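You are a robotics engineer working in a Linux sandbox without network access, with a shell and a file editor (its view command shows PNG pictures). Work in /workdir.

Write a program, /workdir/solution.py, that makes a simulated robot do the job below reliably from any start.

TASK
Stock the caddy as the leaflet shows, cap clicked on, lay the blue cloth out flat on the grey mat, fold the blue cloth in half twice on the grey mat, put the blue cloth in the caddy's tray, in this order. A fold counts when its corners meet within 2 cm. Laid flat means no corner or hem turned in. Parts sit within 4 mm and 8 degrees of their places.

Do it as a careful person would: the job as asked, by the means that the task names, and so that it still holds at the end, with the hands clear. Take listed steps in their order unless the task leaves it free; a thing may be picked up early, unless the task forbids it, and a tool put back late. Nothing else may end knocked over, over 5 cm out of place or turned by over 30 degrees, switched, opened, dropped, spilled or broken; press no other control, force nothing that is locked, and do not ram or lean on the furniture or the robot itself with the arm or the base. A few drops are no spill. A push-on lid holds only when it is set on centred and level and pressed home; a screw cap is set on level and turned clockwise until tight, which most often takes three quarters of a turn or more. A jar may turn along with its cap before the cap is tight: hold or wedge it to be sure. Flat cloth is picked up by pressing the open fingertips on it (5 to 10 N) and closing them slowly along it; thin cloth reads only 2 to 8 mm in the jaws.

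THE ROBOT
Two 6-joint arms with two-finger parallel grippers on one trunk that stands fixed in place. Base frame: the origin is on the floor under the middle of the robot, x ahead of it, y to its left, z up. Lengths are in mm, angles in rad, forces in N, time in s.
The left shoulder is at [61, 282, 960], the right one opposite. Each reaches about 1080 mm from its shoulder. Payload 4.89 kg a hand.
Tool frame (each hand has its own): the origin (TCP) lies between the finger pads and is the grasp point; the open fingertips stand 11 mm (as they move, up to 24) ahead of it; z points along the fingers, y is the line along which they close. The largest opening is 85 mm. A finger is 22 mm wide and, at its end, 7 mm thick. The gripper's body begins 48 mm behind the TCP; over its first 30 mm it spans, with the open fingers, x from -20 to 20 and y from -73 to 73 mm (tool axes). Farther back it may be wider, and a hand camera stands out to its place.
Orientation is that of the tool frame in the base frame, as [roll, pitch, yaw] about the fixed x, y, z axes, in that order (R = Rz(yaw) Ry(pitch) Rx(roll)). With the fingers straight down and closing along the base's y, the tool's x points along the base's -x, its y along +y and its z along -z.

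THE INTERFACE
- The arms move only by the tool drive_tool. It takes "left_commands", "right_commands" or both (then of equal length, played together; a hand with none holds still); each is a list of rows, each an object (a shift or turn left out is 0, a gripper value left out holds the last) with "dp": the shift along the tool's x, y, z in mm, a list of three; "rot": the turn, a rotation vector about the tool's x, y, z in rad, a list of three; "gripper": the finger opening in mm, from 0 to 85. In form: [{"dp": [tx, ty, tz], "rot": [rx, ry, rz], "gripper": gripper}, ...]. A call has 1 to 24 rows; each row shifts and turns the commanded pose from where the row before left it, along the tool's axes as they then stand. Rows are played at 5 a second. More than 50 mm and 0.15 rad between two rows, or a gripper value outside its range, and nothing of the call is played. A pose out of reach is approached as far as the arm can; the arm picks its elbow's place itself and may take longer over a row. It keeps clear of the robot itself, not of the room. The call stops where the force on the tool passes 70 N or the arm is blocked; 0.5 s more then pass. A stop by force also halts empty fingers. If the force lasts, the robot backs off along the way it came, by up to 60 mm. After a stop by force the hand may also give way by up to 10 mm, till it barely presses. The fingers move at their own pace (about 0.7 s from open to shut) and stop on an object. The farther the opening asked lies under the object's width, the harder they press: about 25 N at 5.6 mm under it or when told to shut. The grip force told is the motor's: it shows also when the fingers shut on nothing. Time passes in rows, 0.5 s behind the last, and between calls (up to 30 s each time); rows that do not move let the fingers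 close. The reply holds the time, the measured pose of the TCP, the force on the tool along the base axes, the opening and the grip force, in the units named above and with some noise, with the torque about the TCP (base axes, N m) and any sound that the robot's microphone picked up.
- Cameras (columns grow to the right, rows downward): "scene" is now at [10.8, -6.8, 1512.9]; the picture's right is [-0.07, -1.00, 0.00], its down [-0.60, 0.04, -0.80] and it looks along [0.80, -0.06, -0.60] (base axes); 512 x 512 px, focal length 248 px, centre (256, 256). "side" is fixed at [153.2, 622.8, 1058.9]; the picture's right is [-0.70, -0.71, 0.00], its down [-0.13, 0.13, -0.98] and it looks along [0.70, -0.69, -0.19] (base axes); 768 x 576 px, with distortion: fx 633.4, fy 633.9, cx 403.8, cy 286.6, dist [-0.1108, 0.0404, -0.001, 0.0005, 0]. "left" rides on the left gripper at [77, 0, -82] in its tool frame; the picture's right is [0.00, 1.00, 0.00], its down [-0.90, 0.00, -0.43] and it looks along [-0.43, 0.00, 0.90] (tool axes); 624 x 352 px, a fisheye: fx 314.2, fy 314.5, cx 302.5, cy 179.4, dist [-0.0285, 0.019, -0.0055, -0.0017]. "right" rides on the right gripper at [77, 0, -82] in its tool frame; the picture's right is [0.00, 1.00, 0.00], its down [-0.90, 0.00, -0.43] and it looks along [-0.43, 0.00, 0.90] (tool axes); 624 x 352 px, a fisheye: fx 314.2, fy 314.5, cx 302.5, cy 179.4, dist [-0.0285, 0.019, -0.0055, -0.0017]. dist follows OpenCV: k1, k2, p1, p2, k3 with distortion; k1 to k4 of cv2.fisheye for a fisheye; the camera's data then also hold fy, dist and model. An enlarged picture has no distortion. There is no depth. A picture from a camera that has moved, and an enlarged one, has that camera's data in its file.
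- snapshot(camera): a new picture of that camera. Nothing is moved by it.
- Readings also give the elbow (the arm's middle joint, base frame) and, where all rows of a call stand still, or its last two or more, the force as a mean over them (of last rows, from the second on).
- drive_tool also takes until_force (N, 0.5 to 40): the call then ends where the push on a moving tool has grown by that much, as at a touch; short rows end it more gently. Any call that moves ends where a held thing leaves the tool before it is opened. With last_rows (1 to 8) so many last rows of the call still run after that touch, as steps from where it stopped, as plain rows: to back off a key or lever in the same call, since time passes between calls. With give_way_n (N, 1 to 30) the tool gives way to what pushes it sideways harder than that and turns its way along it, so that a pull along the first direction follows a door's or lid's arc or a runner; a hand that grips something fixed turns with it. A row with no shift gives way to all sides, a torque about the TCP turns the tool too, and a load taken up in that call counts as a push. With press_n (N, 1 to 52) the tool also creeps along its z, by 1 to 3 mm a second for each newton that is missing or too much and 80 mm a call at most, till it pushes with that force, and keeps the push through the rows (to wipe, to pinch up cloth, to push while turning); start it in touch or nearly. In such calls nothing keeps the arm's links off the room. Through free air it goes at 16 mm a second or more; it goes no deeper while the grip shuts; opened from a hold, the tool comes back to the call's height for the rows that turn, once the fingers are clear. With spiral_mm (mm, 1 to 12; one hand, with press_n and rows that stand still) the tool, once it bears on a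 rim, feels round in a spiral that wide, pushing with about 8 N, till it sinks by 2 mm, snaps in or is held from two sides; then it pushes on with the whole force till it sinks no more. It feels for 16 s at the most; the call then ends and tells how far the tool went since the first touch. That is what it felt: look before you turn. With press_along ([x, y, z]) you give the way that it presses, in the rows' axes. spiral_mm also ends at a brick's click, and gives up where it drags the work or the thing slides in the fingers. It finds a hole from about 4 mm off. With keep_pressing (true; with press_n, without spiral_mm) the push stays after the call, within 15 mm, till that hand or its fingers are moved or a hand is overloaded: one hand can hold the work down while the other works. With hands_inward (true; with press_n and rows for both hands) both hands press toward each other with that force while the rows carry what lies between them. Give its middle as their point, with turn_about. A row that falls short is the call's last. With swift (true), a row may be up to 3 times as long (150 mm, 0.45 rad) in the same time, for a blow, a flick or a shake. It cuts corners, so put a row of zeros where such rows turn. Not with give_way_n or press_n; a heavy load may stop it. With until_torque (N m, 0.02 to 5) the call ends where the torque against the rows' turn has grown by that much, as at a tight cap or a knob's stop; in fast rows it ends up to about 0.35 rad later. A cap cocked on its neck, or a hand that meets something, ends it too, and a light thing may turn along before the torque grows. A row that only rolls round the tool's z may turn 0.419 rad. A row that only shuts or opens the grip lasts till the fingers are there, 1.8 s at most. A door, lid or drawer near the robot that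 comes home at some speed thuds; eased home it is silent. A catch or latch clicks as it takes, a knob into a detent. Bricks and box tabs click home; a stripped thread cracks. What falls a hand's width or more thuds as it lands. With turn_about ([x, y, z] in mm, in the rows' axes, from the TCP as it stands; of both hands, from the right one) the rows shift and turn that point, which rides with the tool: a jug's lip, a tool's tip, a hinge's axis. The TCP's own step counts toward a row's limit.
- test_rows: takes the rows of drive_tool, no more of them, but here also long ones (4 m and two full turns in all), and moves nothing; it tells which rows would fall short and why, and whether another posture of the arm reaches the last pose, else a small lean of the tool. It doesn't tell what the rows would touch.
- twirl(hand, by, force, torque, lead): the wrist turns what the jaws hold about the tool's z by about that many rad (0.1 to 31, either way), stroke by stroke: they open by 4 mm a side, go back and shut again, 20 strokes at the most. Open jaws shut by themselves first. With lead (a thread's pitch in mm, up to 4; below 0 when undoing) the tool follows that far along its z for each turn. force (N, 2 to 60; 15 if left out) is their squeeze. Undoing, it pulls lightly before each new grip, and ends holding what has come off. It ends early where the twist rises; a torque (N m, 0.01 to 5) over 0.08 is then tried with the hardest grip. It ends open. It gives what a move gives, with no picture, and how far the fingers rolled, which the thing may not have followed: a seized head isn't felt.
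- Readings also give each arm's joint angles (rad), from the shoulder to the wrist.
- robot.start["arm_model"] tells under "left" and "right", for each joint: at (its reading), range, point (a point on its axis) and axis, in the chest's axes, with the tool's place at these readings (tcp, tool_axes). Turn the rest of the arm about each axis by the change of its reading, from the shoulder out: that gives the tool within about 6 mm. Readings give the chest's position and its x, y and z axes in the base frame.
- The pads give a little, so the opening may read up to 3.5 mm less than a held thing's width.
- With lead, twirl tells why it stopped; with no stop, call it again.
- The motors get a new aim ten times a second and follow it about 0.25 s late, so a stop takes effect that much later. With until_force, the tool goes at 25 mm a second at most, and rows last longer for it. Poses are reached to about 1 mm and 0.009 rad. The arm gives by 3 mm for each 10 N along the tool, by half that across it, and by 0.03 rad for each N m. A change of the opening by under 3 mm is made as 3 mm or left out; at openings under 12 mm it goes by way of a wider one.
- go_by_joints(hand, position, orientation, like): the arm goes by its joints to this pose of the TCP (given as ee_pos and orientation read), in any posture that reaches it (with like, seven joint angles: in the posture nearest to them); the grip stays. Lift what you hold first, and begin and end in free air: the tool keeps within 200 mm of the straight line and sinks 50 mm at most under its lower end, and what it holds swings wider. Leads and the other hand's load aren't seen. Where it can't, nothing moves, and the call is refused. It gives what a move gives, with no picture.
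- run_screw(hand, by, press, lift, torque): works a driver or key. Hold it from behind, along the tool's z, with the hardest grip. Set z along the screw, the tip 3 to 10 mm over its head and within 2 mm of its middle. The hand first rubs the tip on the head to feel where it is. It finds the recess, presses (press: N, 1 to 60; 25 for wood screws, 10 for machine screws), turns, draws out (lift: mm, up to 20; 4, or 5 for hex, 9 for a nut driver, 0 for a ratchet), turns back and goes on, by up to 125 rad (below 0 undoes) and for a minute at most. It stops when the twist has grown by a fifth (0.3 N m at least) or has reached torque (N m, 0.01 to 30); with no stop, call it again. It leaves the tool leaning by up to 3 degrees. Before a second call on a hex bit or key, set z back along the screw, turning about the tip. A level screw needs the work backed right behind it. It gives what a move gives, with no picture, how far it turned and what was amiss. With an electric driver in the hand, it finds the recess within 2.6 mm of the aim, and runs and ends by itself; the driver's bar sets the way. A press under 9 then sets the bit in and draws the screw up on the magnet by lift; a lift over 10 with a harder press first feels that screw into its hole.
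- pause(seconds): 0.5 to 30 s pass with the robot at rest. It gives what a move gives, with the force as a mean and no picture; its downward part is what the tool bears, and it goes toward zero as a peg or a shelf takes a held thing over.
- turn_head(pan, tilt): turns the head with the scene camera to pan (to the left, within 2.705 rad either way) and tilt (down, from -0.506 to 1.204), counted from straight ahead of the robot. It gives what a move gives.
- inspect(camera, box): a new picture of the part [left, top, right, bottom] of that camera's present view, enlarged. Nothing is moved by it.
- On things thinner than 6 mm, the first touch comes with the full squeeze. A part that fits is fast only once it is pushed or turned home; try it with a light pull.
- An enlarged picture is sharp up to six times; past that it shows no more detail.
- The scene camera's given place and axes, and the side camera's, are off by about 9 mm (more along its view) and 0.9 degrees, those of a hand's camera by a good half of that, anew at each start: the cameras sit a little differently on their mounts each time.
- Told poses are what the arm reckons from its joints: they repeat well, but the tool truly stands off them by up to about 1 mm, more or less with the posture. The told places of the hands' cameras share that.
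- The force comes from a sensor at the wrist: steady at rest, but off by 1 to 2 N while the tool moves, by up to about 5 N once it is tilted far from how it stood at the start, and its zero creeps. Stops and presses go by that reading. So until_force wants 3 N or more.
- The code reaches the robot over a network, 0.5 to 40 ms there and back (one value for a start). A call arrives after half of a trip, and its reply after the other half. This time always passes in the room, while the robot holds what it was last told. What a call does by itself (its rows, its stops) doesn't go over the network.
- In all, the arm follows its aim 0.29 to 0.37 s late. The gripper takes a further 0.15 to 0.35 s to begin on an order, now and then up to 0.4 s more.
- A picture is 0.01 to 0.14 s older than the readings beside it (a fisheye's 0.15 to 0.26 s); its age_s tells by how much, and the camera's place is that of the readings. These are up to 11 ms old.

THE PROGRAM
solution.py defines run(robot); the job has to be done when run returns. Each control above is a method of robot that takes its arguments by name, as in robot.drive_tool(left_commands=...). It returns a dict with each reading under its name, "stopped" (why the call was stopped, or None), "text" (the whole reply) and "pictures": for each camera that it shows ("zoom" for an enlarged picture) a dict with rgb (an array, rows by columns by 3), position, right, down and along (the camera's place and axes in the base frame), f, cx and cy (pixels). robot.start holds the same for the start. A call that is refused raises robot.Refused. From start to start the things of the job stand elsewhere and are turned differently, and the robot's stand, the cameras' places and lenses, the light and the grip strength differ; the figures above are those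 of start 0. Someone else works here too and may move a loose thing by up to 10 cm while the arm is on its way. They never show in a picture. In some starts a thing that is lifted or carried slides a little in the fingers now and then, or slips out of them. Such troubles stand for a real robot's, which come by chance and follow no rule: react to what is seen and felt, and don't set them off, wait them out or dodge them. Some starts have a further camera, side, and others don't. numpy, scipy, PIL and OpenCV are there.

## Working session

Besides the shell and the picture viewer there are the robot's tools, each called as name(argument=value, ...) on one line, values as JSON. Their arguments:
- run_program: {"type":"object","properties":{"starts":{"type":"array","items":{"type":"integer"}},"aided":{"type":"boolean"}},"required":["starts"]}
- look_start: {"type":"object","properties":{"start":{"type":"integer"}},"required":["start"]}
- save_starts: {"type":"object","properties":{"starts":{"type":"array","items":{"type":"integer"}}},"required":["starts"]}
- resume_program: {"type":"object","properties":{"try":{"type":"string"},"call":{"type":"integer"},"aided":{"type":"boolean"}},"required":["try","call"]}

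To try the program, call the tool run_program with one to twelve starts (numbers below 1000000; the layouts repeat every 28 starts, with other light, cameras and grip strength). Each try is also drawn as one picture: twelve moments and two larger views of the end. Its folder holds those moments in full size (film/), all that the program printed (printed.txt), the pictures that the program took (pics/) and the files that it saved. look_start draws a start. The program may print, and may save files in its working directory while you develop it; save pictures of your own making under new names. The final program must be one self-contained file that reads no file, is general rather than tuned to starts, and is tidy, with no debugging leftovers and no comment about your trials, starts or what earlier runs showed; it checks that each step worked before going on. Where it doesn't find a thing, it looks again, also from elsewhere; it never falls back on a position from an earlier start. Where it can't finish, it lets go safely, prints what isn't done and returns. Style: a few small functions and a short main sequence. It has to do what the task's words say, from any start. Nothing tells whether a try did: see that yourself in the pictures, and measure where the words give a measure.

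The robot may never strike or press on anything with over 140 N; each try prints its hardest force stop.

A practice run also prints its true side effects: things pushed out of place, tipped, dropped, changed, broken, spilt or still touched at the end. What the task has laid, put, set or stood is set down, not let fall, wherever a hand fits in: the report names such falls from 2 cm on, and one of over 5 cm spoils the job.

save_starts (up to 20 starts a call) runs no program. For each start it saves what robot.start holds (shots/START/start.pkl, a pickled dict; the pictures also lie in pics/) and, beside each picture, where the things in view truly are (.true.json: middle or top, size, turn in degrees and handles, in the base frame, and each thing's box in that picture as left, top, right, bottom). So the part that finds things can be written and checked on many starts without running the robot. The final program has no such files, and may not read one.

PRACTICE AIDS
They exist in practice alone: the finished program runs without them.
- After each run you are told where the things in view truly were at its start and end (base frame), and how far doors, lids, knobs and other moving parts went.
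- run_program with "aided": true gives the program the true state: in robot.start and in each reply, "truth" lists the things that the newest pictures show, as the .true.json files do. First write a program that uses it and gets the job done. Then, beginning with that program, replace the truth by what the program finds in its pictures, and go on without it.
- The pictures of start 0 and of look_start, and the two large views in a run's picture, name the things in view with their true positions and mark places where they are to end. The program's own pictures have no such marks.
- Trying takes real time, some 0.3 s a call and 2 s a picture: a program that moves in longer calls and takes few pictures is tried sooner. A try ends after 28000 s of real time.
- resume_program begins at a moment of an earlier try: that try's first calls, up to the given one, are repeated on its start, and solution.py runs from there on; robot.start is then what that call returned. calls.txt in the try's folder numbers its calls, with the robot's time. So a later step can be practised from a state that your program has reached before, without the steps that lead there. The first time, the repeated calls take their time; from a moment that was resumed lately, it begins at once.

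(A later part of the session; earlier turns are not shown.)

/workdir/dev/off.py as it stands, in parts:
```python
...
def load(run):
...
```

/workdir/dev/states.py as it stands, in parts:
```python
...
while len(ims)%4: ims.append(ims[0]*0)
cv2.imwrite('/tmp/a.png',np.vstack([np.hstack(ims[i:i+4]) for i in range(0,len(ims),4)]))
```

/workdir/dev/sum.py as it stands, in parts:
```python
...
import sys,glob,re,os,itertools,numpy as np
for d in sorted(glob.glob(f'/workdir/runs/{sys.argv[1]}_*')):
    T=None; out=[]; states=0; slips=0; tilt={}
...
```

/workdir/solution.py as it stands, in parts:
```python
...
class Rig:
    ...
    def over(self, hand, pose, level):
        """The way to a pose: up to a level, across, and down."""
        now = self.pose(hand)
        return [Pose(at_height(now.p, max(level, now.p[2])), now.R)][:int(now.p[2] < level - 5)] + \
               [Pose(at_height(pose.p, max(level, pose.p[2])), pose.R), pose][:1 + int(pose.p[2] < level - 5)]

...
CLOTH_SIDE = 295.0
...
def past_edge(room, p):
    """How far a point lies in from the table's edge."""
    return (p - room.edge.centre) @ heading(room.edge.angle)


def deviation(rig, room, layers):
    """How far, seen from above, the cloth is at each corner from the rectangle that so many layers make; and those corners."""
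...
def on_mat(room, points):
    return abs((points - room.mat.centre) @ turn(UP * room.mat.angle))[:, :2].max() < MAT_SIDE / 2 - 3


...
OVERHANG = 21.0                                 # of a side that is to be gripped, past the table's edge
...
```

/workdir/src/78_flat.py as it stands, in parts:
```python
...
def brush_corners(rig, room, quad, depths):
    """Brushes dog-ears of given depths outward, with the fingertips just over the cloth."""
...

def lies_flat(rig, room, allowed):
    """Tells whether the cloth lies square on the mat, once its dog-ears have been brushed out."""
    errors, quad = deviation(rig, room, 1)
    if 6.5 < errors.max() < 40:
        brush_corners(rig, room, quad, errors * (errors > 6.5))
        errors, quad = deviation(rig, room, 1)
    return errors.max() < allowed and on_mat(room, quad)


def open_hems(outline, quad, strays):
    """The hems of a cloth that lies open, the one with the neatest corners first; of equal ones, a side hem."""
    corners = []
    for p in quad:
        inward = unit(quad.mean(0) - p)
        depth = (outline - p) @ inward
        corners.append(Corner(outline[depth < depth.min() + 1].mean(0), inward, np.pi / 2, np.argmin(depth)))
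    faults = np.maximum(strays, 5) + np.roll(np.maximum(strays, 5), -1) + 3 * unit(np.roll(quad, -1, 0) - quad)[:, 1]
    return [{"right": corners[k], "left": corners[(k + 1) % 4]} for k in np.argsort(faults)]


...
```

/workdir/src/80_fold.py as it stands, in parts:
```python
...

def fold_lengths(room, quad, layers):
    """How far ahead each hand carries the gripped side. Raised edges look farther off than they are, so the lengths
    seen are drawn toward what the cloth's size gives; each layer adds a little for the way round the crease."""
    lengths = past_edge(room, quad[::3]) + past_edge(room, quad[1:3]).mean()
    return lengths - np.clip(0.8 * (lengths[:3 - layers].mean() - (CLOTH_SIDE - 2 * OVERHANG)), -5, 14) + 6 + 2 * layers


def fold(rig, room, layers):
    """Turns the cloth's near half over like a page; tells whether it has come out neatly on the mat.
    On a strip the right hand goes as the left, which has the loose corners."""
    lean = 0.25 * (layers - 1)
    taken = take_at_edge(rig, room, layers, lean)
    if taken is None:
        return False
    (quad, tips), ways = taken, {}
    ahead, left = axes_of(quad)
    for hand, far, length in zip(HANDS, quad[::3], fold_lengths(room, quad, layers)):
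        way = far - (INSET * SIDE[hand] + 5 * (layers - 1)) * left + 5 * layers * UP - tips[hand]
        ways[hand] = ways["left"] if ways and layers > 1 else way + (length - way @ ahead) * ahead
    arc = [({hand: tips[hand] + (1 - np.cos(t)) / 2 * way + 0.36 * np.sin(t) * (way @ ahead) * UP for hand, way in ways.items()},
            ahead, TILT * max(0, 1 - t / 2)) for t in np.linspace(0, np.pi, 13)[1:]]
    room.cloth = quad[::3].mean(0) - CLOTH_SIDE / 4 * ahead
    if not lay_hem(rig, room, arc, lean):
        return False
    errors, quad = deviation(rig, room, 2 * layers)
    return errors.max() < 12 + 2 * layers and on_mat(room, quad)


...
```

```bash
cd /workdir; for r in 089_start106 089_start411 093_start1035 102_start1036; do echo $r; grep "## gaps 1" runs/$r/log.txt; done; grep -l "## gaps 1" runs/0[67]*/log.txt | wc -l; for r in 070 071 072 073 074 075 076 077 078 079; do ls -d runs/${r}_* >/dev/null 2>&1 && { echo "== $r"; python3 dev/sum.py $r 2>/dev/null | grep "1:.*1:" | cut -c1-170; }; done
```

```text
089_start106
## gaps 1 0.999 [296.97 295.05 294.04 295.06] [ 2.49 10.45  3.14  3.36]
## gaps 1 1.001 [296.28 296.68 292.85 295.36] [2.43 9.47 4.47 3.38]
## gaps 1 1.005 [297.29 297.82 294.18 292.23] [3.06 1.98 3.36 4.18]
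089_start411
## gaps 1 0.987 [293.56 293.87 290.81 293.77] [2.   3.66 2.62 3.05]
## gaps 1 0.999 [296.03 296.89 293.54 293.8 ] [10.57  3.99  3.47  2.1 ]
## gaps 1 1.001 [296.7  296.69 293.57 294.8 ] [10.35  3.62  3.27  1.99]
## gaps 1 1.003 [296.65 293.81 294.16 296.87] [2.43 9.   2.21 4.88]
## gaps 1 0.996 [295.24 292.83 293.33 295.87] [2.33 3.35 3.26 2.92]
## gaps 1 1.007 [296.47 297.5  295.55 294.91] [3.85 2.96 2.55 1.6 ]
093_start1035
## gaps 1 0.990 [293.3  295.75 294.6  291.6 ] [ 2.84 10.66  1.44  3.71]
## gaps 1 0.995 [293.94 295.44 293.4  294.66] [2.56 9.76 1.2  3.81]
## gaps 1 1.002 [294.15 297.84 296.22 294.18] [9.23 3.   3.75 1.92]
## gaps 1 1.007 [296.08 296.06 295.86 295.99] [2.22 2.27 3.82 2.2 ]
## gaps 1 0.999 [293.72 295.04 296.79 294.93] [2.4  5.95 3.   3.69]
102_start1036
## gaps 1 1.001 [294.6  294.92 296.12 296.42] [2.61 8.17 1.83 3.73]
## gaps 1 1.006 [295.46 296.   295.63 296.28] [2.03 4.79 1.66 3.72]
36
== 070
== 071
== 072
== 073
== 074
== 075
102 rounds 3 slips 0 1:5/0.98 1:3/0.99 2:4/5 4:5/8 4:8/12 tilt [0, 0, 0, 0, 0]
104 rounds 5 slips 1 1:11/0.98 1:9/1.0 1:9/1.0 1:9/1.0 2:5/6 4:5/13 4:8/19 tilt [0, 0, 0, 0, 0]
106 rounds 4 slips 0 1:10/0.98 1:8/0.99 1:8/1.0 2:5/19 4:5/18 4:5/17 tilt [0, 0, 0, 0, 0]
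== 076
104 rounds 0 slips 0 1:9 1:9/0.99 tilt []
== 077
104 rounds 0 slips 0 1:9 1:4/1.0 tilt []
== 078
104 rounds 0 slips 0 1:9 1:4/1.0 tilt []
== 079
106 rounds 0 slips 0 1:8 1:4/0.99 tilt []
```

```bash
cd /workdir; python3 - <<'PY'
p='src/80_fold.py'
s=open(p).read()
old=s[s.index('def fold_lengths'):s.index('def fold(rig')]
new='''def fold_lengths(room, quad, layers):
    """How far ahead each hand carries the gripped side, with a little more for the way round the crease.
    Raised edges look farther off than they are, so the lengths seen are drawn toward what the cloth's size gives."""
    lengths = past_edge(room, quad[::3]) + past_edge(room, quad[1:3]).mean()
    return lengths + 8 - np.clip(0.8 * (lengths[:3 - layers].mean() - (CLOTH_SIDE - 2 * OVERHANG)), -5, 14)


'''
s=s.replace(old,new,1)
open(p,'w').write(s)
p='src/78_flat.py'
s=open(p).read()
old=s[s.index('def lies_flat'):s.index('def open_hems')]
new='''def lies_flat(rig, room, allowed):
    """Tells whether the cloth lies square on the mat, once its dog-ears have been brushed out.
    One at a near corner would curl up again on top of the fold, so that doesn't count as flat."""
    errors, quad = deviation(rig, room, 1)
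    near = errors[1:3].max()
    if 6.5 < errors.max() < 40:
        brush_corners(rig, room, quad, errors * (errors > 6.5))
        errors, quad = deviation(rig, room, 1)
    return max(near, errors.max()) < allowed and on_mat(room, quad)


'''
s=s.replace(old,new,1)
open(p,'w').write(s)
PY
bash dev/final.sh; sed -n 1,460p solution.py
```

```text
1850 lines; longest 142
"""Stocks the lens-care caddy, then lays the blue cloth flat on the grey mat, folds it twice and puts it in the tray.

The mat's edges calibrate the three cameras. Parts and caddy are found by matching their outlines, and the cloth by its
colour. Each step is checked by sight, grip or sound, and is done again where it has failed.
Lengths are in mm, angles in rad and forces in N; places are in the base frame.
"""
import copy
from collections import namedtuple

import cv2
import numpy as np
from scipy import ndimage
from scipy.optimize import least_squares
from scipy.spatial.transform import Rotation


# ---------------------------------------------------------------- geometry

UP = np.array([0.0, 0.0, 1.0])
Pose = namedtuple("Pose", "p R")
Place = namedtuple("Place", "centre angle")     # a point on the table and a heading


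def unit(v):
    v = np.asarray(v, float)
    return v / np.linalg.norm(v, axis=-1, keepdims=True)


def heading(angle):
    return np.array([np.cos(angle), np.sin(angle), 0.0])


RING = np.array([heading(angle) for angle in np.linspace(0, 2 * np.pi, 20, endpoint=False)])


def angle_of(v):
    return float(np.arctan2(v[1], v[0]))


def wrap(angle, period=2 * np.pi):
    return (angle + period / 2) % period - period / 2


def turn(vector):
    return Rotation.from_rotvec(vector).as_matrix()


def at_height(p, z):
    return np.array([p[0], p[1], z], float)


def placed(place, local):
    """Points given in a place's own frame, in the base frame."""
    return place.centre + np.asarray(local, float) @ turn(UP * place.angle).T


def facing_down(yaw, lean=0.0):
    """Tool axes with the fingers down. At yaw 0 they close along y and the camera looks ahead;
    lean swings the fingers about their closing line, away from the camera."""
    return turn(UP * yaw) @ turn([0, np.pi - lean, 0])


def tipped(R, angle, toward):
    """Tool axes R with the fingers swung toward a level direction."""
    return turn(angle * np.cross(toward, UP)) @ R


def grid(centre, half, step):
    """Level points round a centre; rows run along x, columns along y."""
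    dx, dy = np.meshgrid(*(np.arange(-h, h + step / 2, step) for h in np.broadcast_to(half, 2)), indexing="ij")
    return centre + np.stack([dx, dy, 0 * dx], -1)


# ---------------------------------------------------------------- pictures

class View:
    """A picture and its camera, corrected by `mount` (shift and turn in the camera's own axes) and colour gains.
    `fingers` are balls for the robot's own fingers in the picture."""

    def __init__(self, data, mount, gains, fingers=()):
        self.data, self.fingers = data, fingers
        raw = np.asarray(data["rgb"], np.float32)
        unclipped = np.clip((240 - raw.min(-1, keepdims=True)) / 50, 0, 1)
        self.rgb = raw * np.float32(gains) ** unclipped
        self.told = Rotation.from_matrix(np.column_stack([data[k] for k in ("right", "down", "along")])).as_matrix()
        self.seat(mount)

    def seat(self, mount):
        self.position = np.asarray(self.data["position"], float) + self.told @ mount[:3]
        self.axes = self.told @ turn(mount[3:])

    def project(self, points):
        d = self.data
        x, y, z = np.moveaxis((np.asarray(points) - self.position) @ self.axes, -1, 0)
        if d.get("model") == "fisheye":
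            r = np.hypot(x, y) + 1e-9
            a = np.minimum(np.arctan2(r, z), 1.6)
            scale = a * np.polyval([*d["dist"][::-1], 1.0], a * a) / r
        else:
            scale = 1 / np.maximum(z, 1e-3)
        return np.stack([d["cx"] + d["f"] * scale * x, d["cy"] + d.get("fy", d["f"]) * scale * y], -1) - 0.5

    def sample(self, points, image=None):
        """The picture's values at points in space; NaN outside it."""
        image = self.rgb if image is None else image
        uv = np.clip(self.project(points), -9, 9999).astype(np.float32)
        count = uv.size // 2
        flat = np.resize(uv.reshape(-1, 2), (-(-count // 1024), 1024, 2))
        values = cv2.remap(image, flat, None, cv2.INTER_LINEAR, borderValue=(np.nan,) * 4)
        return values.reshape(-1, *image.shape[2:])[:count].reshape(uv.shape[:-1] + image.shape[2:])

    def onto(self, points, z):
        """Where the sight lines through points meet the level z."""
        rays = np.asarray(points) - self.position
        return self.position + rays * ((z - self.position[2]) / rays[..., 2])[..., None]

    def pixel_size(self, points):
        return np.linalg.norm(np.asarray(points) - self.position, axis=-1) / self.data["f"]


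def largest(mask):
    count, labels, stats, _ = cv2.connectedComponentsWithStats(mask.astype(np.uint8), connectivity=4)
    return labels == 1 + np.argmax(stats[1:, cv2.CC_STAT_AREA]) if count > 1 else np.zeros_like(mask, bool)


def opened(mask, size):
    disc = cv2.getStructuringElement(cv2.MORPH_ELLIPSE, (size, size))
    return cv2.morphologyEx(mask.astype(np.uint8), cv2.MORPH_OPEN, disc) > 0


# ---------------------------------------------------------------- the robot

HANDS = ("left", "right")
SIDE = {"left": 1.0, "right": -1.0}


class Trouble(Exception):
    """A step has failed for good."""


def tip_ahead(opening):
    """How far the fingertips stand ahead of the TCP."""
    return 11 + 13 * (1 - (opening / 85.0) ** 2.6)


def yaw_of(R):
    return wrap(angle_of(R[:, 1]) - np.pi / 2)


def raised(pose, dz):
    return Pose(pose.p + UP * dz, pose.R)


def between(a, b, t):
    """A pose on the way from a to b; the wrist never turns through its half-turn stop."""
    yaw_a, yaw_b = yaw_of(a.R), yaw_of(b.R)
    A, B = turn(-UP * yaw_a) @ a.R, turn(-UP * yaw_b) @ b.R
    swing = Rotation.from_matrix(A.T @ B).as_rotvec()
    return Pose(a.p + t * (b.p - a.p), turn(UP * (yaw_a + t * (yaw_b - yaw_a))) @ A @ turn(t * swing))


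def row_between(a, b):
    return {"dp": (a.R.T @ (b.p - a.p)).tolist(), "rot": Rotation.from_matrix(a.R.T @ b.R).as_rotvec().tolist()}


def slack(hand, pose):
    """How much reach the arm has to spare at a pose, in mm."""
    fingers = pose.R[:, 2]
    wrist = pose.p - 242 * fingers - [60, 420 * SIDE[hand], 960]
    swing = angle_of(wrist) + SIDE[hand] * np.arcsin(min(1, 127 / np.hypot(*wrist[:2])))
    normal = heading(swing + np.pi / 2)
    joint = wrist - 100 * unit(np.cross(fingers, normal))
    return 803 - np.linalg.norm(joint - normal * (joint @ normal))


def rest_pose(hand):
    return Pose(np.array([600.0, 480 * SIDE[hand], 1100]), facing_down(0))


class Rig:
    """The robot, its latest readings and the seats of its cameras."""

    def __init__(self, robot):
        self.robot = robot
        self.reading = robot.start
        self.sounds = ""
        self.lenses = dict(robot.start["pictures"])
        self.seen_from = {hand: self.pose(hand) for hand in HANDS}
        self.mounts = {camera: np.zeros(6) for camera in ("scene", *HANDS)}
        self.gains = dict.fromkeys(self.mounts, 1.0)

    def pose(self, hand):
        return Pose(np.array(self.reading[hand + "_ee_pos"], float),
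                    Rotation.from_euler("xyz", self.reading[hand + "_orientation"]).as_matrix())

    def width(self, hand):
        return self.reading[hand + "_gripper_width"]

    def squeeze(self, hand):
        return self.reading[hand + "_grasp_force"]

    def fingers(self, hand):
        """A hand's fingers as balls: rows of x, y, z and radius."""
        pose, width = self.pose(hand), self.width(hand)
        return [(*(pose.p + pose.R @ [x, side * (width / 2 + 6), tip_ahead(width) - back]), 5)
                for x in (-7, 0, 7) for side in (-1, 1) for back in range(4, 60, 6)]

    def heard_click(self):
        return any(word in self.sounds for word in ("snap", "click"))

    def drive(self, rows, **options):
        """Plays rows, given for each hand; tells whether they ran to their end."""
        count = len(next(iter(rows.values())))
        for k in range(0, count, 24):
            commands = {hand + "_commands": rows[hand][k:k + 24] for hand in rows}
            self.reading = self.robot.drive_tool(**commands, **options)
            self.sounds += str(self.reading.get("heard", ""))
            if self.reading["stopped"] or k + 24 < count and any("out of reach" in key for key in self.reading):
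                return False
        return True

    def follow(self, *goals, step=40.0, grip=None, exact=False, **options):
        """Moves through goals, each a pose for one or both hands; tells whether the last was reached."""
        now = {hand: self.pose(hand) for hand in goals[0]}
        rows = {hand: [] for hand in now}
        for goal in goals:
            count = 1
            for hand, pose in goal.items():
                angle = 20 * np.linalg.norm(row_between(now[hand], between(now[hand], pose, 0.05))["rot"])
                count = max(count, np.linalg.norm(pose.p - now[hand].p) / step, angle / 0.13)
            for hand, pose in goal.items():
                way = [between(now[hand], pose, t) for t in np.linspace(0, 1, int(np.ceil(count)) + 1)]
                rows[hand] += [row_between(a, b) for a, b in zip(way, way[1:])]
            now = goal
        for hand in rows:
            rows[hand] += [{}] * (3 if exact else 0)
            if grip is not None:
                rows[hand][0]["gripper"] = float(grip)
        if not self.drive(rows, **options):
            return False
        left = {hand: [row_between(self.pose(hand), pose), {}, {}] for hand, pose in now.items()}
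        error = max(max(np.linalg.norm(row["dp"]), 100 * np.linalg.norm(row["rot"])) for row, _, _ in left.values())
        return error < 8 and (not exact or error < 0.5 or self.drive(left))

    def move(self, hand, *poses, **options):
        return self.follow(*({hand: pose} for pose in poses), **options)

    def grip(self, hands, opening):
        return self.drive({hand: [{"gripper": float(opening)}, {}] for hand in hands})

    def over(self, hand, pose, level):
        """The way to a pose: up to a level, across, and down."""
        now = self.pose(hand)
        return [Pose(at_height(now.p, max(level, now.p[2])), now.R)][:int(now.p[2] < level - 5)] + \
               [Pose(at_height(pose.p, max(level, pose.p[2])), pose.R), pose][:1 + int(pose.p[2] < level - 5)]

    def turn_head(self, pan, tilt):
        self.reading = self.robot.turn_head(pan=float(pan), tilt=float(tilt))
        self.look("scene")

    def lens(self, camera):
        """The camera as it stands now, with its last picture."""
        data = dict(self.lenses[camera])
        if camera in HANDS:
            then, now = self.seen_from[camera], self.pose(camera)
            R = now.R @ then.R.T
            data.update({key: R @ data[key] for key in ("right", "down", "along")})
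            data["position"] = now.p + R @ (np.asarray(data["position"]) - then.p)
        return View(data, self.mounts[camera], self.gains[camera])

    def look(self, camera, at=None):
        """A new picture; enlarged on the points `at`, if they are given."""
        if at is None:
            data = self.lenses[camera] = self.robot.snapshot(camera=camera)["pictures"][camera]
            if camera in HANDS:
                self.seen_from[camera] = self.pose(camera)
        else:
            lens = self.lens(camera)
            uv = lens.project(np.reshape(at, (-1, 3)))
            size = np.array(lens.rgb.shape[1::-1])
            low = np.clip(uv.min(0), 0, size - 60)
            box = np.r_[low, np.clip(uv.max(0), low + 60, size)]
            data = self.robot.inspect(camera=camera, box=[int(v) for v in box])["pictures"]["zoom"]
        return View(data, self.mounts[camera], self.gains[camera], self.fingers(camera) if camera in HANDS else ())


# ---------------------------------------------------------------- the mat, and the cameras' true seats

MAT_SIDE = 400.0


def warmth(rgb):
    """Above 0.2 on the wooden table, near or under 0 on grey, white and blue things."""
    return (rgb[..., 0] - rgb[..., 2]) / (rgb.sum(-1) + 12)


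def find_table(view, level):
    """The outline of the wooden top in the head's picture."""
    points = grid(np.array([900.0, 0.0, level]), (600, 900), 4)
    wood = largest(ndimage.binary_closing(opened(warmth(view.sample(points)) > 0.17, 3), iterations=6))
    return cv2.convexHull(points[wood][:, :2].astype(np.float32)) if wood.sum() > 1000 else None


def within(outline, p):
    """How far a point lies inside an outline."""
    return cv2.pointPolygonTest(outline, (float(p[0]), float(p[1])), True)


def guess_mat(view):
    """The mat in the head's picture: the big dark grey square within the wooden top."""
    level = 750.0
    table = find_table(view, level)
    if table is None:
        return None
    points = grid(np.array([900.0, 0.0, level]), (600, 900), 4)
    rgb = np.nan_to_num(view.sample(points))
    corners = ((table - points[0, 0, :2]) / 4)[..., ::-1].astype(np.int32)
    on_table = cv2.fillConvexPoly(np.zeros(points.shape[:2], np.uint8), corners, 1) > 0
    dark = rgb[..., 0] < np.median(rgb[on_table & (warmth(rgb) > 0.17), 0])
    grey = largest(opened(on_table & dark & (abs(warmth(rgb)) < 0.14), 11))
    if grey.sum() < 2000:
        return None
    corners = cv2.boxPoints(cv2.minAreaRect(points[grey][:, :2].astype(np.float32)))
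    scale = MAT_SIDE / (np.sqrt(grey.sum()) * 4)
    if not 0.75 < scale < 1.35:
        return None
    centre = view.position + (at_height(corners.mean(0), level) - view.position) * scale
    return Place(centre, wrap(angle_of(corners[1] - corners[0]), np.pi / 2))


def white_balance(view, mat):
    """Colour gains that give the mat its true, slightly cool grey."""
    raw = np.asarray(view.data["rgb"], np.float32)
    grey = np.nanmedian(view.sample(grid(mat.centre, 130, 10), raw), (0, 1))
    return grey[1] * np.array([0.97, 1.0, 1.08]) / grey


def mat_edges(view, mat, reach):
    """Points of the mat's edges in one view, as sight lines in the camera's axes, with their sides."""
    sides = np.repeat(np.arange(4), 38)
    out = np.array([heading(mat.angle + k * np.pi / 2) for k in sides])
    along = np.tile(np.linspace(-0.46, 0.46, 38) * MAT_SIDE, 4)
    points = mat.centre + out * MAT_SIDE / 2 + np.cross(UP, out) * along[:, None]
    steps = np.arange(-reach - 6, reach + 6.1, 0.5)
    rgb = view.sample(points[:, None] + out[:, None] * steps[:, None])
    rays, found = [], []
    for k in np.flatnonzero(np.isfinite(rgb).all((1, 2))):
        red = rgb[k, :, 0] - rgb[k, :, 2]
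        i = 12 + np.argmax(ndimage.gaussian_filter1d(red, 3, order=1)[12:-12])
        inner, outer = rgb[k, i - 12:i - 7].mean(0), rgb[k, i + 8:i + 13].mean(0)
        if abs(warmth(inner)) < 0.14 and warmth(outer) - warmth(inner) > 0.15 and inner.sum() > 0.3 * outer.sum():
            low, high = inner[0] - inner[2], outer[0] - outer[2]
            edge = steps[i] - 0.5 * np.sum((red[i - 8:i + 9] - low) / (high - low) - 0.5)
            rays.append(unit(points[k] + out[k] * edge - view.position) @ view.axes)
            found.append(sides[k])
    return np.reshape(rays, (-1, 3)), np.array(found, int)


def calibrate(views, mat, mat_doubt, mount_doubt):
    """Fits one camera's seat and the mat's place to its edges in several views.
    Returns the mount, the mat and the number of edge points that fit."""
    prior = np.r_[np.zeros(6), mat.centre, mat.angle, 0.0]
    doubt = np.r_[np.repeat(mount_doubt, 3), mat_doubt, 0.3]

    def misfit(x, edges):
        errors = [3 * (x - prior) / doubt]
        for view, (rays, sides) in zip(views, edges):
            view.seat(x[:6])
            points = view.onto(view.position + rays @ view.axes.T, x[8])
            out = np.array([heading(x[9] + k * np.pi / 2) for k in range(4)])[sides]
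            gap = np.sum((points - x[6:9]) * out, -1) - MAT_SIDE / 2
            errors.append((gap / view.pixel_size(points) - x[10]) / 0.5)
        return errors

    def robust(x, edges):
        first, *rest = misfit(x, edges)
        rest = np.concatenate(rest)
        return np.r_[first, np.sign(rest) * np.sqrt(softness ** 2 * np.log1p((rest / softness) ** 2))]

    x = prior.copy()
    for reach, softness in ((40, 12.0), (12, 4.0), (4, 1.5)):
        for view in views:
            view.seat(x[:6])
        edges = [mat_edges(view, Place(x[6:9], x[9]), reach) for view in views]
        x = least_squares(robust, x, x_scale=doubt, args=(edges,)).x
    return x[:6], Place(x[6:9], x[9]), int(np.sum(abs(np.concatenate(misfit(x, edges)[1:])) < 3))


def find_edge(views, mat):
    """The table's edge before the mat, from views that look down past it; its heading points into the table."""
    along, back = np.arange(-180, 181, 10.0), MAT_SIDE / 2 + np.arange(4, 80, 0.5)
    points = placed(mat, np.stack(np.broadcast_arrays(-back, along[:, None], 0.0), -1))
    found = []
    for view in views:
        for line, rgb in zip(points, view.sample(points)):
            warm = ndimage.gaussian_filter1d(warmth(rgb), 2)
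            beyond = warm < 0.6 * warm[:8].mean()
            if beyond.any() and warm[:8].min() > 0.17 and view.position[0] > line[np.argmax(beyond), 0]:
                found.append(line[np.argmax(beyond), :2])
    if len(found) < 20:
        return None
    line = cv2.fitLine(np.float32(found), cv2.DIST_L1, 0, 0.01, 0.01)[:, 0]
    return Place(at_height(line[2:], mat.centre[2]), wrap(angle_of(line) + np.pi / 2, np.pi))


# ---------------------------------------------------------------- finding the parts

Lie = namedtuple("Lie", "foot axis")            # the middle of a part's foot, and its axis from there


def stands(lie):
    return bool(lie.axis[2] > 0.9)


class Part:
    """A round part. `shape` lists its pieces as (paint, heights, radii, ends), where ends names the
    rims that show: f at the foot, t on top, o all round a bright top."""

    def __init__(self, name, shape, hold_at, socket, lean=0.0, slant=0.0):
        self.name, self.shape, self.hold_at, self.socket = name, shape, hold_at, socket
        self.lean, self.slant = lean, slant     # of the hand that holds it, and of its axis when it lies
        self.heights = np.concatenate([piece[1] for piece in shape]).astype(float)
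        self.radii = np.concatenate([piece[2] for piece in shape]).astype(float)
        self.height = self.heights[-1]
        self.body = next(paint for paint, z, _, _ in shape if z[0] <= hold_at <= z[-1])
        self.width = 2 * self.radius(hold_at)
        rows = []
        for paint, z, r, ends in shape:
            for h in np.arange(z[0] + 3, z[-1] - 2, 4.0):
                slope = np.interp(h - 0.5, z, r) - np.interp(h + 0.5, z, r)
                rows.append((paint, h, np.interp(h, z, r), slope, np.nan))
            rims = {"f": [(0, -1)], "t": [(-1, 1)], "o": [(-1, 1), (-1, -1)]}
            for i, slope in (rim for end in ends for rim in rims[end]):
                rows += [(paint, z[i], r[i], slope, spread) for spread in (0.3, 0.6, 0.85, 0.98)]
        self.paints = np.array([row[0] for row in rows])
        self.rows = np.array([row[1:] for row in rows])

    def radius(self, height):
        return np.interp(height, self.heights, self.radii)

    def outline(self, axis, sight, rows):
        """Points of the outline's two sides seen along sight lines, from the foot, and their outward directions."""
        z, r, slope, spread = self.rows[rows].T[..., None]
        sight = sight[:, None]
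        across = unit(np.cross(axis, sight) + 1e-9)
        away = np.cross(across, axis)
        lean = -slope * (sight @ axis / np.maximum(np.sum(sight * away, -1), 1e-6))[..., None]
        c = np.where(np.isnan(spread), np.clip(lean, -1, 1), spread * np.sign(lean))
        out = np.array([c * away + side * np.sqrt(1 - c * c) * across for side in (1, -1)])
        normal = out + slope * axis
        normal -= sight * np.sum(normal * sight, -1, keepdims=True)
        return z * axis + r * out, unit(normal + 1e-9)

    def balls(self, lie, paint=None):
        """The part, or its pieces of one paint, as balls: rows of x, y, z and radius."""
        return [(*(lie.foot + h * lie.axis), np.interp(h, z, r)) for own, z, r, _ in self.shape
                if paint in (own, None) for h in np.linspace(z[0] + 3, z[-1] - 3, 2 + (z[-1] - z[0]) // 10)]

    def lying(self, angle):
        """How it lies on its side, counted from the table under the place where it is held."""
```

run_program(starts=[5000,5001,5002,5003,5004,5005,5006,5007,5008,5009,5010,5011])

```text
start 5000: the program ran to its end; ended at 952 s after 483 calls; force stops 0; side effects: none; picture: runs/103_start5000/film.png
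truly, at the start (base frame, mm): screen cleaner middle [837.0, 293.0, 786.0], turned -98.0 degrees; dust blower middle [898.0, 281.0, 796.0], turned -104.0 degrees; lens brush middle [944.0, 192.0, 787.0], turned -86.0 degrees; swab tube middle [871.0, 369.0, 781.0], turned -53.0 degrees; sprayer cap middle [862.0, 179.0, 753.0], turned -121.0 degrees; blue cloth middle [756.0, 256.0, 757.0], its own corners [[801.0, 354.0, 741.0], [755.0, 279.0, 741.0], [644.0, 172.0, 741.0], [820.0, 243.0, 741.0]], 21% lying open; grey mat top [825.0, -50.0, 740.0], turned -90.0 degrees; caddy's tray top [775.0, -372.0, 744.0], turned -90.0 degrees
truly, at the end (base frame, mm): screen cleaner middle [907.0, -289.0, 790.0], turned -97.0 degrees; dust blower middle [909.0, -352.0, 800.0], turned -104.0 degrees; lens brush middle [908.0, -408.0, 791.0], turned -75.0 degrees; swab tube middle [907.0, -458.0, 785.0], turned -53.0 degrees; sprayer cap middle [907.0, -289.0, 829.0], turned -120.0 degrees; blue cloth middle [769.0, -375.0, 748.0], its own corners [[833.0, -296.0, 747.0], [838.0, -303.0, 747.0], [840.0, -303.0, 747.0], [831.0, -304.0, 745.0]], 27% lying open; grey mat top [825.0, -50.0, 740.0], turned -90.0 degrees; caddy's tray top [774.0, -372.0, 744.0], turned -90.0 degrees; screen care caddy middle [799.0, -372.0, 753.0], turned -90.0 degrees

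start 5001: the program ran to its end; ended at 831 s after 433 calls; force stops 0; side effects: none; picture: runs/103_start5001/film.png
truly, at the start (base frame, mm): screen cleaner middle [840.0, 335.0, 786.0], turned -57.0 degrees; dust blower middle [1006.0, 187.0, 796.0], turned -88.0 degrees; lens brush middle [917.0, 214.0, 787.0], turned -105.0 degrees; swab tube middle [864.0, 236.0, 781.0], turned -101.0 degrees; sprayer cap middle [919.0, 164.0, 753.0], turned -65.0 degrees; blue cloth middle [756.0, 256.0, 757.0], its own corners [[801.0, 354.0, 741.0], [755.0, 279.0, 741.0], [644.0, 172.0, 741.0], [820.0, 243.0, 741.0]], 21% lying open; grey mat top [825.0, -50.0, 740.0], turned -90.0 degrees; caddy's tray top [775.0, -372.0, 744.0], turned -90.0 degrees; screen care caddy middle [800.0, -372.0, 753.0], turned -90.0 degrees
truly, at the end (base frame, mm): screen cleaner middle [906.0, -290.0, 790.0], turned -56.0 degrees; dust blower middle [909.0, -353.0, 800.0], turned -88.0 degrees; lens brush middle [907.0, -409.0, 791.0], turned -105.0 degrees; swab tube middle [908.0, -458.0, 785.0], turned -100.0 degrees; sprayer cap middle [906.0, -290.0, 829.0], turned -63.0 degrees; blue cloth middle [772.0, -373.0, 748.0], its own corners [[842.0, -302.0, 745.0], [843.0, -304.0, 754.0], [842.0, -298.0, 749.0], [839.0, -298.0, 747.0]], 26% lying open; grey mat top [825.0, -50.0, 740.0], turned -90.0 degrees; caddy's tray top [774.0, -373.0, 744.0], turned -90.0 degrees; screen care caddy middle [799.0, -373.0, 753.0], turned -90.0 degrees

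start 5002: the program ran to its end; ended at 1014 s after 525 calls; force stops 0; side effects: none; picture: runs/103_start5002/film.png
truly, at the start (base frame, mm): screen cleaner middle [859.0, 222.0, 786.0], turned -96.0 degrees; dust blower middle [921.0, 229.0, 796.0], turned -101.0 degrees; lens brush middle [947.0, 171.0, 787.0], turned -90.0 degrees; swab tube middle [908.0, 359.0, 781.0], turned -111.0 degrees; sprayer cap middle [907.0, 167.0, 753.0], turned -87.0 degrees; blue cloth middle [756.0, 256.0, 757.0], its own corners [[801.0, 354.0, 741.0], [755.0, 279.0, 741.0], [644.0, 172.0, 741.0], [820.0, 243.0, 741.0]], 21% lying open; grey mat top [825.0, -50.0, 740.0], turned -90.0 degrees; caddy's tray top [775.0, -372.0, 744.0], turned -90.0 degrees
truly, at the end (base frame, mm): screen cleaner middle [910.0, -290.0, 790.0], turned -96.0 degrees; dust blower middle [910.0, -353.0, 800.0], turned -100.0 degrees; lens brush middle [910.0, -409.0, 791.0], turned -90.0 degrees; swab tube middle [909.0, -459.0, 785.0], turned -110.0 degrees; sprayer cap middle [910.0, -290.0, 829.0], turned -86.0 degrees; blue cloth middle [773.0, -381.0, 749.0], its own corners [[847.0, -308.0, 752.0], [844.0, -308.0, 747.0], [844.0, -316.0, 745.0], [831.0, -308.0, 751.0]], 26% lying open; grey mat top [825.0, -50.0, 740.0], turned -90.0 degrees; caddy's tray top [775.0, -372.0, 744.0], turned -90.0 degrees; screen care caddy middle [800.0, -372.0, 753.0], turned -90.0 degrees

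start 5003: the program ran to its end; ended at 855 s after 451 calls; force stops 0; side effects: none; picture: runs/103_start5003/film.png
truly, at the start (base frame, mm): screen cleaner middle [900.0, 293.0, 786.0], turned -76.0 degrees; dust blower middle [890.0, 230.0, 796.0], turned -88.0 degrees; lens brush middle [943.0, 202.0, 787.0], turned -98.0 degrees; swab tube middle [1033.0, 336.0, 781.0], turned -85.0 degrees; sprayer cap middle [810.0, 174.0, 753.0], turned -78.0 degrees; blue cloth middle [756.0, 256.0, 757.0], its own corners [[801.0, 354.0, 741.0], [755.0, 279.0, 741.0], [644.0, 172.0, 741.0], [820.0, 243.0, 741.0]], 21% lying open; grey mat top [825.0, -50.0, 740.0], turned -90.0 degrees; caddy's tray top [775.0, -372.0, 744.0], turned -90.0 degrees; screen care caddy middle [800.0, -372.0, 753.0], turned -90.0 degrees
truly, at the end (base frame, mm): screen cleaner middle [909.0, -291.0, 790.0], turned -77.0 degrees; dust blower middle [909.0, -354.0, 800.0], turned -85.0 degrees; lens brush middle [909.0, -409.0, 791.0], turned -100.0 degrees; swab tube middle [909.0, -458.0, 785.0], turned -79.0 degrees; sprayer cap middle [909.0, -291.0, 829.0], turned -78.0 degrees; blue cloth middle [772.0, -372.0, 748.0], its own corners [[844.0, -302.0, 745.0], [843.0, -303.0, 753.0], [837.0, -296.0, 751.0], [837.0, -297.0, 747.0]], 26% lying open; grey mat top [825.0, -50.0, 740.0], turned -90.0 degrees; caddy's tray top [775.0, -372.0, 744.0], turned -90.0 degrees; screen care caddy middle [800.0, -372.0, 753.0], turned -90.0 degrees

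start 5004: the program ran to its end; ended at 825 s after 439 calls; force stops 0; side effects: none; picture: runs/103_start5004/film.png
truly, at the start (base frame, mm): screen cleaner middle [811.0, 163.0, 786.0], turned -76.0 degrees; dust blower middle [876.0, 276.0, 796.0], turned -93.0 degrees; lens brush middle [917.0, 212.0, 787.0], turned -68.0 degrees; swab tube middle [969.0, 244.0, 781.0], turned -89.0 degrees; sprayer cap middle [874.0, 203.0, 753.0], turned -75.0 degrees; blue cloth middle [756.0, 256.0, 757.0], its own corners [[801.0, 354.0, 741.0], [755.0, 279.0, 741.0], [644.0, 172.0, 741.0], [820.0, 243.0, 741.0]], 21% lying open; grey mat top [825.0, -50.0, 740.0], turned -90.0 degrees; caddy's tray top [775.0, -372.0, 744.0], turned -90.0 degrees; screen care caddy middle [800.0, -372.0, 753.0], turned -90.0 degrees
truly, at the end (base frame, mm): screen cleaner middle [906.0, -290.0, 790.0], turned -77.0 degrees; dust blower middle [907.0, -352.0, 800.0], turned -93.0 degrees; lens brush middle [907.0, -408.0, 791.0], turned -68.0 degrees; swab tube middle [907.0, -459.0, 785.0], turned -87.0 degrees; sprayer cap middle [906.0, -290.0, 829.0], turned -76.0 degrees; blue cloth middle [771.0, -371.0, 748.0], its own corners [[841.0, -302.0, 745.0], [842.0, -302.0, 754.0], [842.0, -296.0, 750.0], [840.0, -298.0, 746.0]], 26% lying open; grey mat top [825.0, -50.0, 740.0], turned -90.0 degrees; caddy's tray top [773.0, -372.0, 744.0], turned -90.0 degrees; screen care caddy middle [798.0, -372.0, 753.0], turned -90.0 degrees

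start 5005: the program ran to its end; ended at 850 s after 447 calls; force stops 0; side effects: none; picture: runs/103_start5005/film.png
truly, at the start (base frame, mm): screen cleaner middle [865.0, 265.0, 786.0], turned -121.0 degrees; dust blower middle [964.0, 250.0, 796.0], turned -74.0 degrees; lens brush middle [921.0, 162.0, 787.0], turned -79.0 degrees; swab tube middle [950.0, 346.0, 781.0], turned -96.0 degrees; sprayer cap middle [880.0, 183.0, 753.0], turned -98.0 degrees; blue cloth middle [756.0, 256.0, 757.0], its own corners [[801.0, 354.0, 741.0], [755.0, 279.0, 741.0], [644.0, 172.0, 741.0], [820.0, 243.0, 741.0]], 21% lying open; grey mat top [825.0, -50.0, 740.0], turned -90.0 degrees; caddy's tray top [775.0, -372.0, 744.0], turned -90.0 degrees
truly, at the end (base frame, mm): screen cleaner middle [910.0, -291.0, 790.0], turned -122.0 degrees; dust blower middle [910.0, -353.0, 800.0], turned -74.0 degrees; lens brush middle [909.0, -409.0, 791.0], turned -79.0 degrees; swab tube middle [908.0, -459.0, 785.0], turned -97.0 degrees; sprayer cap middle [910.0, -291.0, 829.0], turned -99.0 degrees; blue cloth middle [773.0, -375.0, 748.0], its own corners [[843.0, -303.0, 750.0], [837.0, -302.0, 748.0], [839.0, -298.0, 746.0], [838.0, -307.0, 745.0]], 26% lying open; grey mat top [825.0, -50.0, 740.0], turned -90.0 degrees; caddy's tray top [775.0, -372.0, 744.0], turned -90.0 degrees; screen care caddy middle [800.0, -372.0, 753.0], turned -90.0 degrees

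start 5006: the program ran to its end; ended at 813 s after 437 calls; force stops 0; side effects: none; picture: runs/103_start5006/film.png
truly, at the start (base frame, mm): screen cleaner middle [1030.0, 191.0, 786.0], turned -51.0 degrees; dust blower middle [931.0, 260.0, 796.0], turned -96.0 degrees; lens brush middle [831.0, 207.0, 787.0], turned -124.0 degrees; swab tube middle [914.0, 354.0, 781.0], turned -109.0 degrees; sprayer cap middle [952.0, 182.0, 753.0], turned -122.0 degrees; blue cloth middle [756.0, 256.0, 757.0], its own corners [[801.0, 354.0, 741.0], [755.0, 279.0, 741.0], [644.0, 172.0, 741.0], [820.0, 243.0, 741.0]], 21% lying open; grey mat top [825.0, -50.0, 740.0], turned -90.0 degrees; caddy's tray top [775.0, -372.0, 744.0], turned -90.0 degrees; screen care caddy middle [800.0, -372.0, 753.0], turned -90.0 degrees
truly, at the end (base frame, mm): screen cleaner middle [908.0, -290.0, 790.0], turned -52.0 degrees; dust blower middle [910.0, -353.0, 800.0], turned -96.0 degrees; lens brush middle [910.0, -408.0, 791.0], turned -124.0 degrees; swab tube middle [909.0, -458.0, 785.0], turned -109.0 degrees; sprayer cap middle [908.0, -290.0, 829.0], turned -121.0 degrees; blue cloth middle [774.0, -378.0, 748.0], its own corners [[847.0, -311.0, 745.0], [845.0, -310.0, 757.0], [843.0, -306.0, 746.0], [841.0, -304.0, 745.0]], 25% lying open; grey mat top [825.0, -50.0, 740.0], turned -90.0 degrees; caddy's tray top [775.0, -372.0, 744.0], turned -90.0 degrees; screen care caddy middle [800.0, -372.0, 753.0], turned -90.0 degrees

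start 5007: the program ran to its end; ended at 820 s after 437 calls; force stops 0; side effects: none; picture: runs/103_start5007/film.png
truly, at the start (base frame, mm): screen cleaner middle [908.0, 287.0, 786.0], turned -112.0 degrees; dust blower middle [1001.0, 167.0, 796.0], turned -100.0 degrees; lens brush middle [924.0, 210.0, 787.0], turned -84.0 degrees; swab tube middle [981.0, 360.0, 781.0], turned -69.0 degrees; sprayer cap middle [836.0, 222.0, 753.0], turned -82.0 degrees; blue cloth middle [756.0, 256.0, 757.0], its own corners [[801.0, 354.0, 741.0], [755.0, 279.0, 741.0], [644.0, 172.0, 741.0], [820.0, 243.0, 741.0]], 21% lying open; grey mat top [825.0, -50.0, 740.0], turned -90.0 degrees; caddy's tray top [775.0, -372.0, 744.0], turned -90.0 degrees
truly, at the end (base frame, mm): screen cleaner middle [910.0, -289.0, 790.0], turned -112.0 degrees; dust blower middle [909.0, -353.0, 800.0], turned -99.0 degrees; lens brush middle [908.0, -409.0, 791.0], turned -83.0 degrees; swab tube middle [909.0, -458.0, 785.0], turned -69.0 degrees; sprayer cap middle [910.0, -289.0, 829.0], turned -82.0 degrees; blue cloth middle [775.0, -375.0, 748.0], its own corners [[847.0, -308.0, 745.0], [845.0, -305.0, 755.0], [849.0, -304.0, 748.0], [842.0, -303.0, 747.0]], 26% lying open; grey mat top [825.0, -50.0, 740.0], turned -90.0 degrees; caddy's tray top [775.0, -372.0, 744.0], turned -90.0 degrees; screen care caddy middle [800.0, -372.0, 753.0], turned -90.0 degrees

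start 5008: the program ran to its end; ended at 825 s after 435 calls; force stops 0; side effects: none; picture: runs/103_start5008/film.png
truly, at the start (base frame, mm): screen cleaner middle [972.0, 298.0, 786.0], turned -62.0 degrees; dust blower middle [905.0, 245.0, 796.0], turned -85.0 degrees; lens brush middle [935.0, 174.0, 787.0], turned -92.0 degrees; swab tube middle [859.0, 341.0, 781.0], turned -66.0 degrees; sprayer cap middle [835.0, 171.0, 753.0], turned -85.0 degrees; blue cloth middle [756.0, 256.0, 757.0], its own corners [[801.0, 354.0, 741.0], [755.0, 279.0, 741.0], [644.0, 172.0, 741.0], [820.0, 243.0, 741.0]], 21% lying open; grey mat top [825.0, -50.0, 740.0], turned -90.0 degrees; caddy's tray top [775.0, -372.0, 744.0], turned -90.0 degrees; screen care caddy middle [800.0, -372.0, 753.0], turned -90.0 degrees
truly, at the end (base frame, mm): screen cleaner middle [910.0, -290.0, 790.0], turned -62.0 degrees; dust blower middle [909.0, -352.0, 800.0], turned -85.0 degrees; lens brush middle [908.0, -408.0, 791.0], turned -91.0 degrees; swab tube middle [909.0, -459.0, 785.0], turned -66.0 degrees; sprayer cap middle [910.0, -290.0, 829.0], turned -84.0 degrees; blue cloth middle [776.0, -376.0, 748.0], its own corners [[849.0, -311.0, 745.0], [847.0, -306.0, 755.0], [850.0, -305.0, 750.0], [844.0, -304.0, 745.0]], 26% lying open; grey mat top [825.0, -50.0, 740.0], turned -90.0 degrees; caddy's tray top [775.0, -372.0, 744.0], turned -90.0 degrees; screen care caddy middle [800.0, -372.0, 753.0], turned -90.0 degrees

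start 5009: the program ran to its end; ended at 808 s after 433 calls; force stops 0; side effects: none; picture: runs/103_start5009/film.png
truly, at the start (base frame, mm): screen cleaner middle [905.0, 289.0, 786.0], turned -92.0 degrees; dust blower middle [1005.0, 171.0, 796.0], turned -91.0 degrees; lens brush middle [828.0, 180.0, 787.0], turned -81.0 degrees; swab tube middle [854.0, 394.0, 781.0], turned -104.0 degrees; sprayer cap middle [943.0, 205.0, 753.0], turned -68.0 degrees; blue cloth middle [756.0, 256.0, 757.0], its own corners [[801.0, 354.0, 741.0], [755.0, 279.0, 741.0], [644.0, 172.0, 741.0], [820.0, 243.0, 741.0]], 21% lying open; grey mat top [825.0, -50.0, 740.0], turned -90.0 degrees; caddy's tray top [775.0, -372.0, 744.0], turned -90.0 degrees; screen care caddy middle [800.0, -372.0, 753.0], turned -90.0 degrees
truly, at the end (base frame, mm): screen cleaner middle [909.0, -290.0, 790.0], turned -92.0 degrees; dust blower middle [909.0, -353.0, 800.0], turned -92.0 degrees; lens brush middle [910.0, -409.0, 791.0], turned -81.0 degrees; swab tube middle [909.0, -459.0, 785.0], turned -104.0 degrees; sprayer cap middle [909.0, -290.0, 829.0], turned -68.0 degrees; blue cloth middle [775.0, -373.0, 748.0], its own corners [[847.0, -306.0, 745.0], [846.0, -306.0, 755.0], [846.0, -299.0, 749.0], [843.0, -301.0, 747.0]], 26% lying open; grey mat top [825.0, -50.0, 740.0], turned -90.0 degrees; caddy's tray top [775.0, -372.0, 744.0], turned -90.0 degrees; screen care caddy middle [800.0, -372.0, 753.0], turned -90.0 degrees

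start 5010: the program ran to its end; ended at 824 s after 434 calls; force stops 0; side effects: none; picture: runs/103_start5010/film.png
truly, at the start (base frame, mm): screen cleaner middle [932.0, 308.0, 786.0], turned -115.0 degrees; dust blower middle [863.0, 282.0, 796.0], turned -110.0 degrees; lens brush middle [935.0, 169.0, 787.0], turned -102.0 degrees; swab tube middle [917.0, 367.0, 781.0], turned -75.0 degrees; sprayer cap middle [828.0, 169.0, 753.0], turned -108.0 degrees; blue cloth middle [756.0, 256.0, 757.0], its own corners [[801.0, 354.0, 741.0], [755.0, 279.0, 741.0], [644.0, 172.0, 741.0], [820.0, 243.0, 741.0]], 21% lying open; grey mat top [825.0, -50.0, 740.0], turned -90.0 degrees; caddy's tray top [775.0, -372.0, 744.0], turned -90.0 degrees; screen care caddy middle [800.0, -372.0, 753.0], turned -90.0 degrees
truly, at the end (base frame, mm): screen cleaner middle [908.0, -289.0, 790.0], turned -85.0 degrees; dust blower middle [910.0, -353.0, 800.0], turned -109.0 degrees; lens brush middle [908.0, -408.0, 791.0], turned -102.0 degrees; swab tube middle [908.0, -459.0, 785.0], turned -75.0 degrees; sprayer cap middle [908.0, -289.0, 829.0], turned -107.0 degrees; blue cloth middle [777.0, -375.0, 748.0], its own corners [[851.0, -309.0, 745.0], [851.0, -310.0, 753.0], [853.0, -306.0, 749.0], [846.0, -305.0, 748.0]], 26% lying open; grey mat top [825.0, -50.0, 740.0], turned -90.0 degrees; caddy's tray top [775.0, -372.0, 744.0], turned -90.0 degrees; screen care caddy middle [800.0, -372.0, 753.0], turned -90.0 degrees

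start 5011: the program ran to its end; ended at 849 s after 442 calls; force stops 0; side effects: none; picture: runs/103_start5011/film.png
truly, at the start (base frame, mm): screen cleaner middle [833.0, 202.0, 786.0], turned -88.0 degrees; dust blower middle [902.0, 281.0, 796.0], turned -96.0 degrees; lens brush middle [956.0, 180.0, 787.0], turned -123.0 degrees; swab tube middle [836.0, 260.0, 781.0], turned -74.0 degrees; sprayer cap middle [885.0, 198.0, 753.0], turned -108.0 degrees; blue cloth middle [756.0, 256.0, 757.0], its own corners [[801.0, 354.0, 741.0], [755.0, 279.0, 741.0], [644.0, 172.0, 741.0], [820.0, 243.0, 741.0]], 21% lying open; grey mat top [825.0, -50.0, 740.0], turned -90.0 degrees; caddy's tray top [775.0, -372.0, 744.0], turned -90.0 degrees
truly, at the end (base frame, mm): screen cleaner middle [910.0, -291.0, 790.0], turned -88.0 degrees; dust blower middle [910.0, -353.0, 800.0], turned -111.0 degrees; lens brush middle [908.0, -409.0, 791.0], turned -123.0 degrees; swab tube middle [908.0, -458.0, 785.0], turned -74.0 degrees; sprayer cap middle [910.0, -291.0, 829.0], turned -108.0 degrees; blue cloth middle [774.0, -378.0, 748.0], its own corners [[845.0, -310.0, 745.0], [844.0, -309.0, 757.0], [843.0, -303.0, 747.0], [840.0, -303.0, 747.0]], 26% lying open; grey mat top [825.0, -50.0, 740.0], turned -90.0 degrees; caddy's tray top [775.0, -372.0, 744.0], turned -90.0 degrees; screen care caddy middle [800.0, -372.0, 753.0], turned -90.0 degrees
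```

```bash
cd /workdir; cp solution.py dev/sol103.py; mkdir -p dev/old103; cp src/* dev/old103/; for d in runs/103_*; do cat $d/printed.txt; done; ls runs/103_start5000; cat > dev/over.py <<'PY'
"""python3 dev/over.py RUN first last -> sheet of the overhead checks of the cloth"""
import glob,cv2,sys,json,numpy as np
rows=[]; S=250
for d in sorted(glob.glob(f'/workdir/runs/{sys.argv[1]}_*'))[int(sys.argv[2]):int(sys.argv[3])]:
    ims=[]
    for f in sorted(glob.glob(d+'/pics/*_zoom.json')):
        j=json.load(open(f)); p=j['position']; a=j['along']
        if p[0]>300 and p[2]>1050 and a[2]<-0.85 and int(f.split('/')[-1][:3])>300 and p[1]<100:
            im=cv2.imread(f[:-4]+'png'); b=(im[...,0].astype(int)-im[...,2]>60).mean()
            if b<0.04: continue
            s=S/max(im.shape[:2]); im=cv2.resize(im,None,fx=s,fy=s,interpolation=cv2.INTER_AREA)
            c=np.zeros((S,S,3),np.uint8); c[:im.shape[0],:im.shape[1]]=im; cv2.putText(c,d.split('start')[-1]+' '+f.split('/')[-1][:3],(5,15),0,0.5,(0,0,255),1); ims.append(c)
    print(d[-9:],len(ims))
    ims=ims[-4:]
    rows.append(np.hstack([np.zeros((S,S,3),np.uint8)]*(4-len(ims))+ims))
if len(rows)%2: rows.append(rows[0]*0)
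cv2.imwrite('/tmp/a.png',np.vstack([np.hstack(rows[i:i+2]) for i in range(0,len(rows),2)]))
PY
python3 dev/over.py 103 0 12
```

```text
calls.txt
film
film.png
pics
printed.txt
solution.py
start5000 6
start5001 4
start5002 4
start5003 4
start5004 4
start5005 4
start5006 4
start5007 4
start5008 4
start5009 4
start5010 4
start5011 4
```

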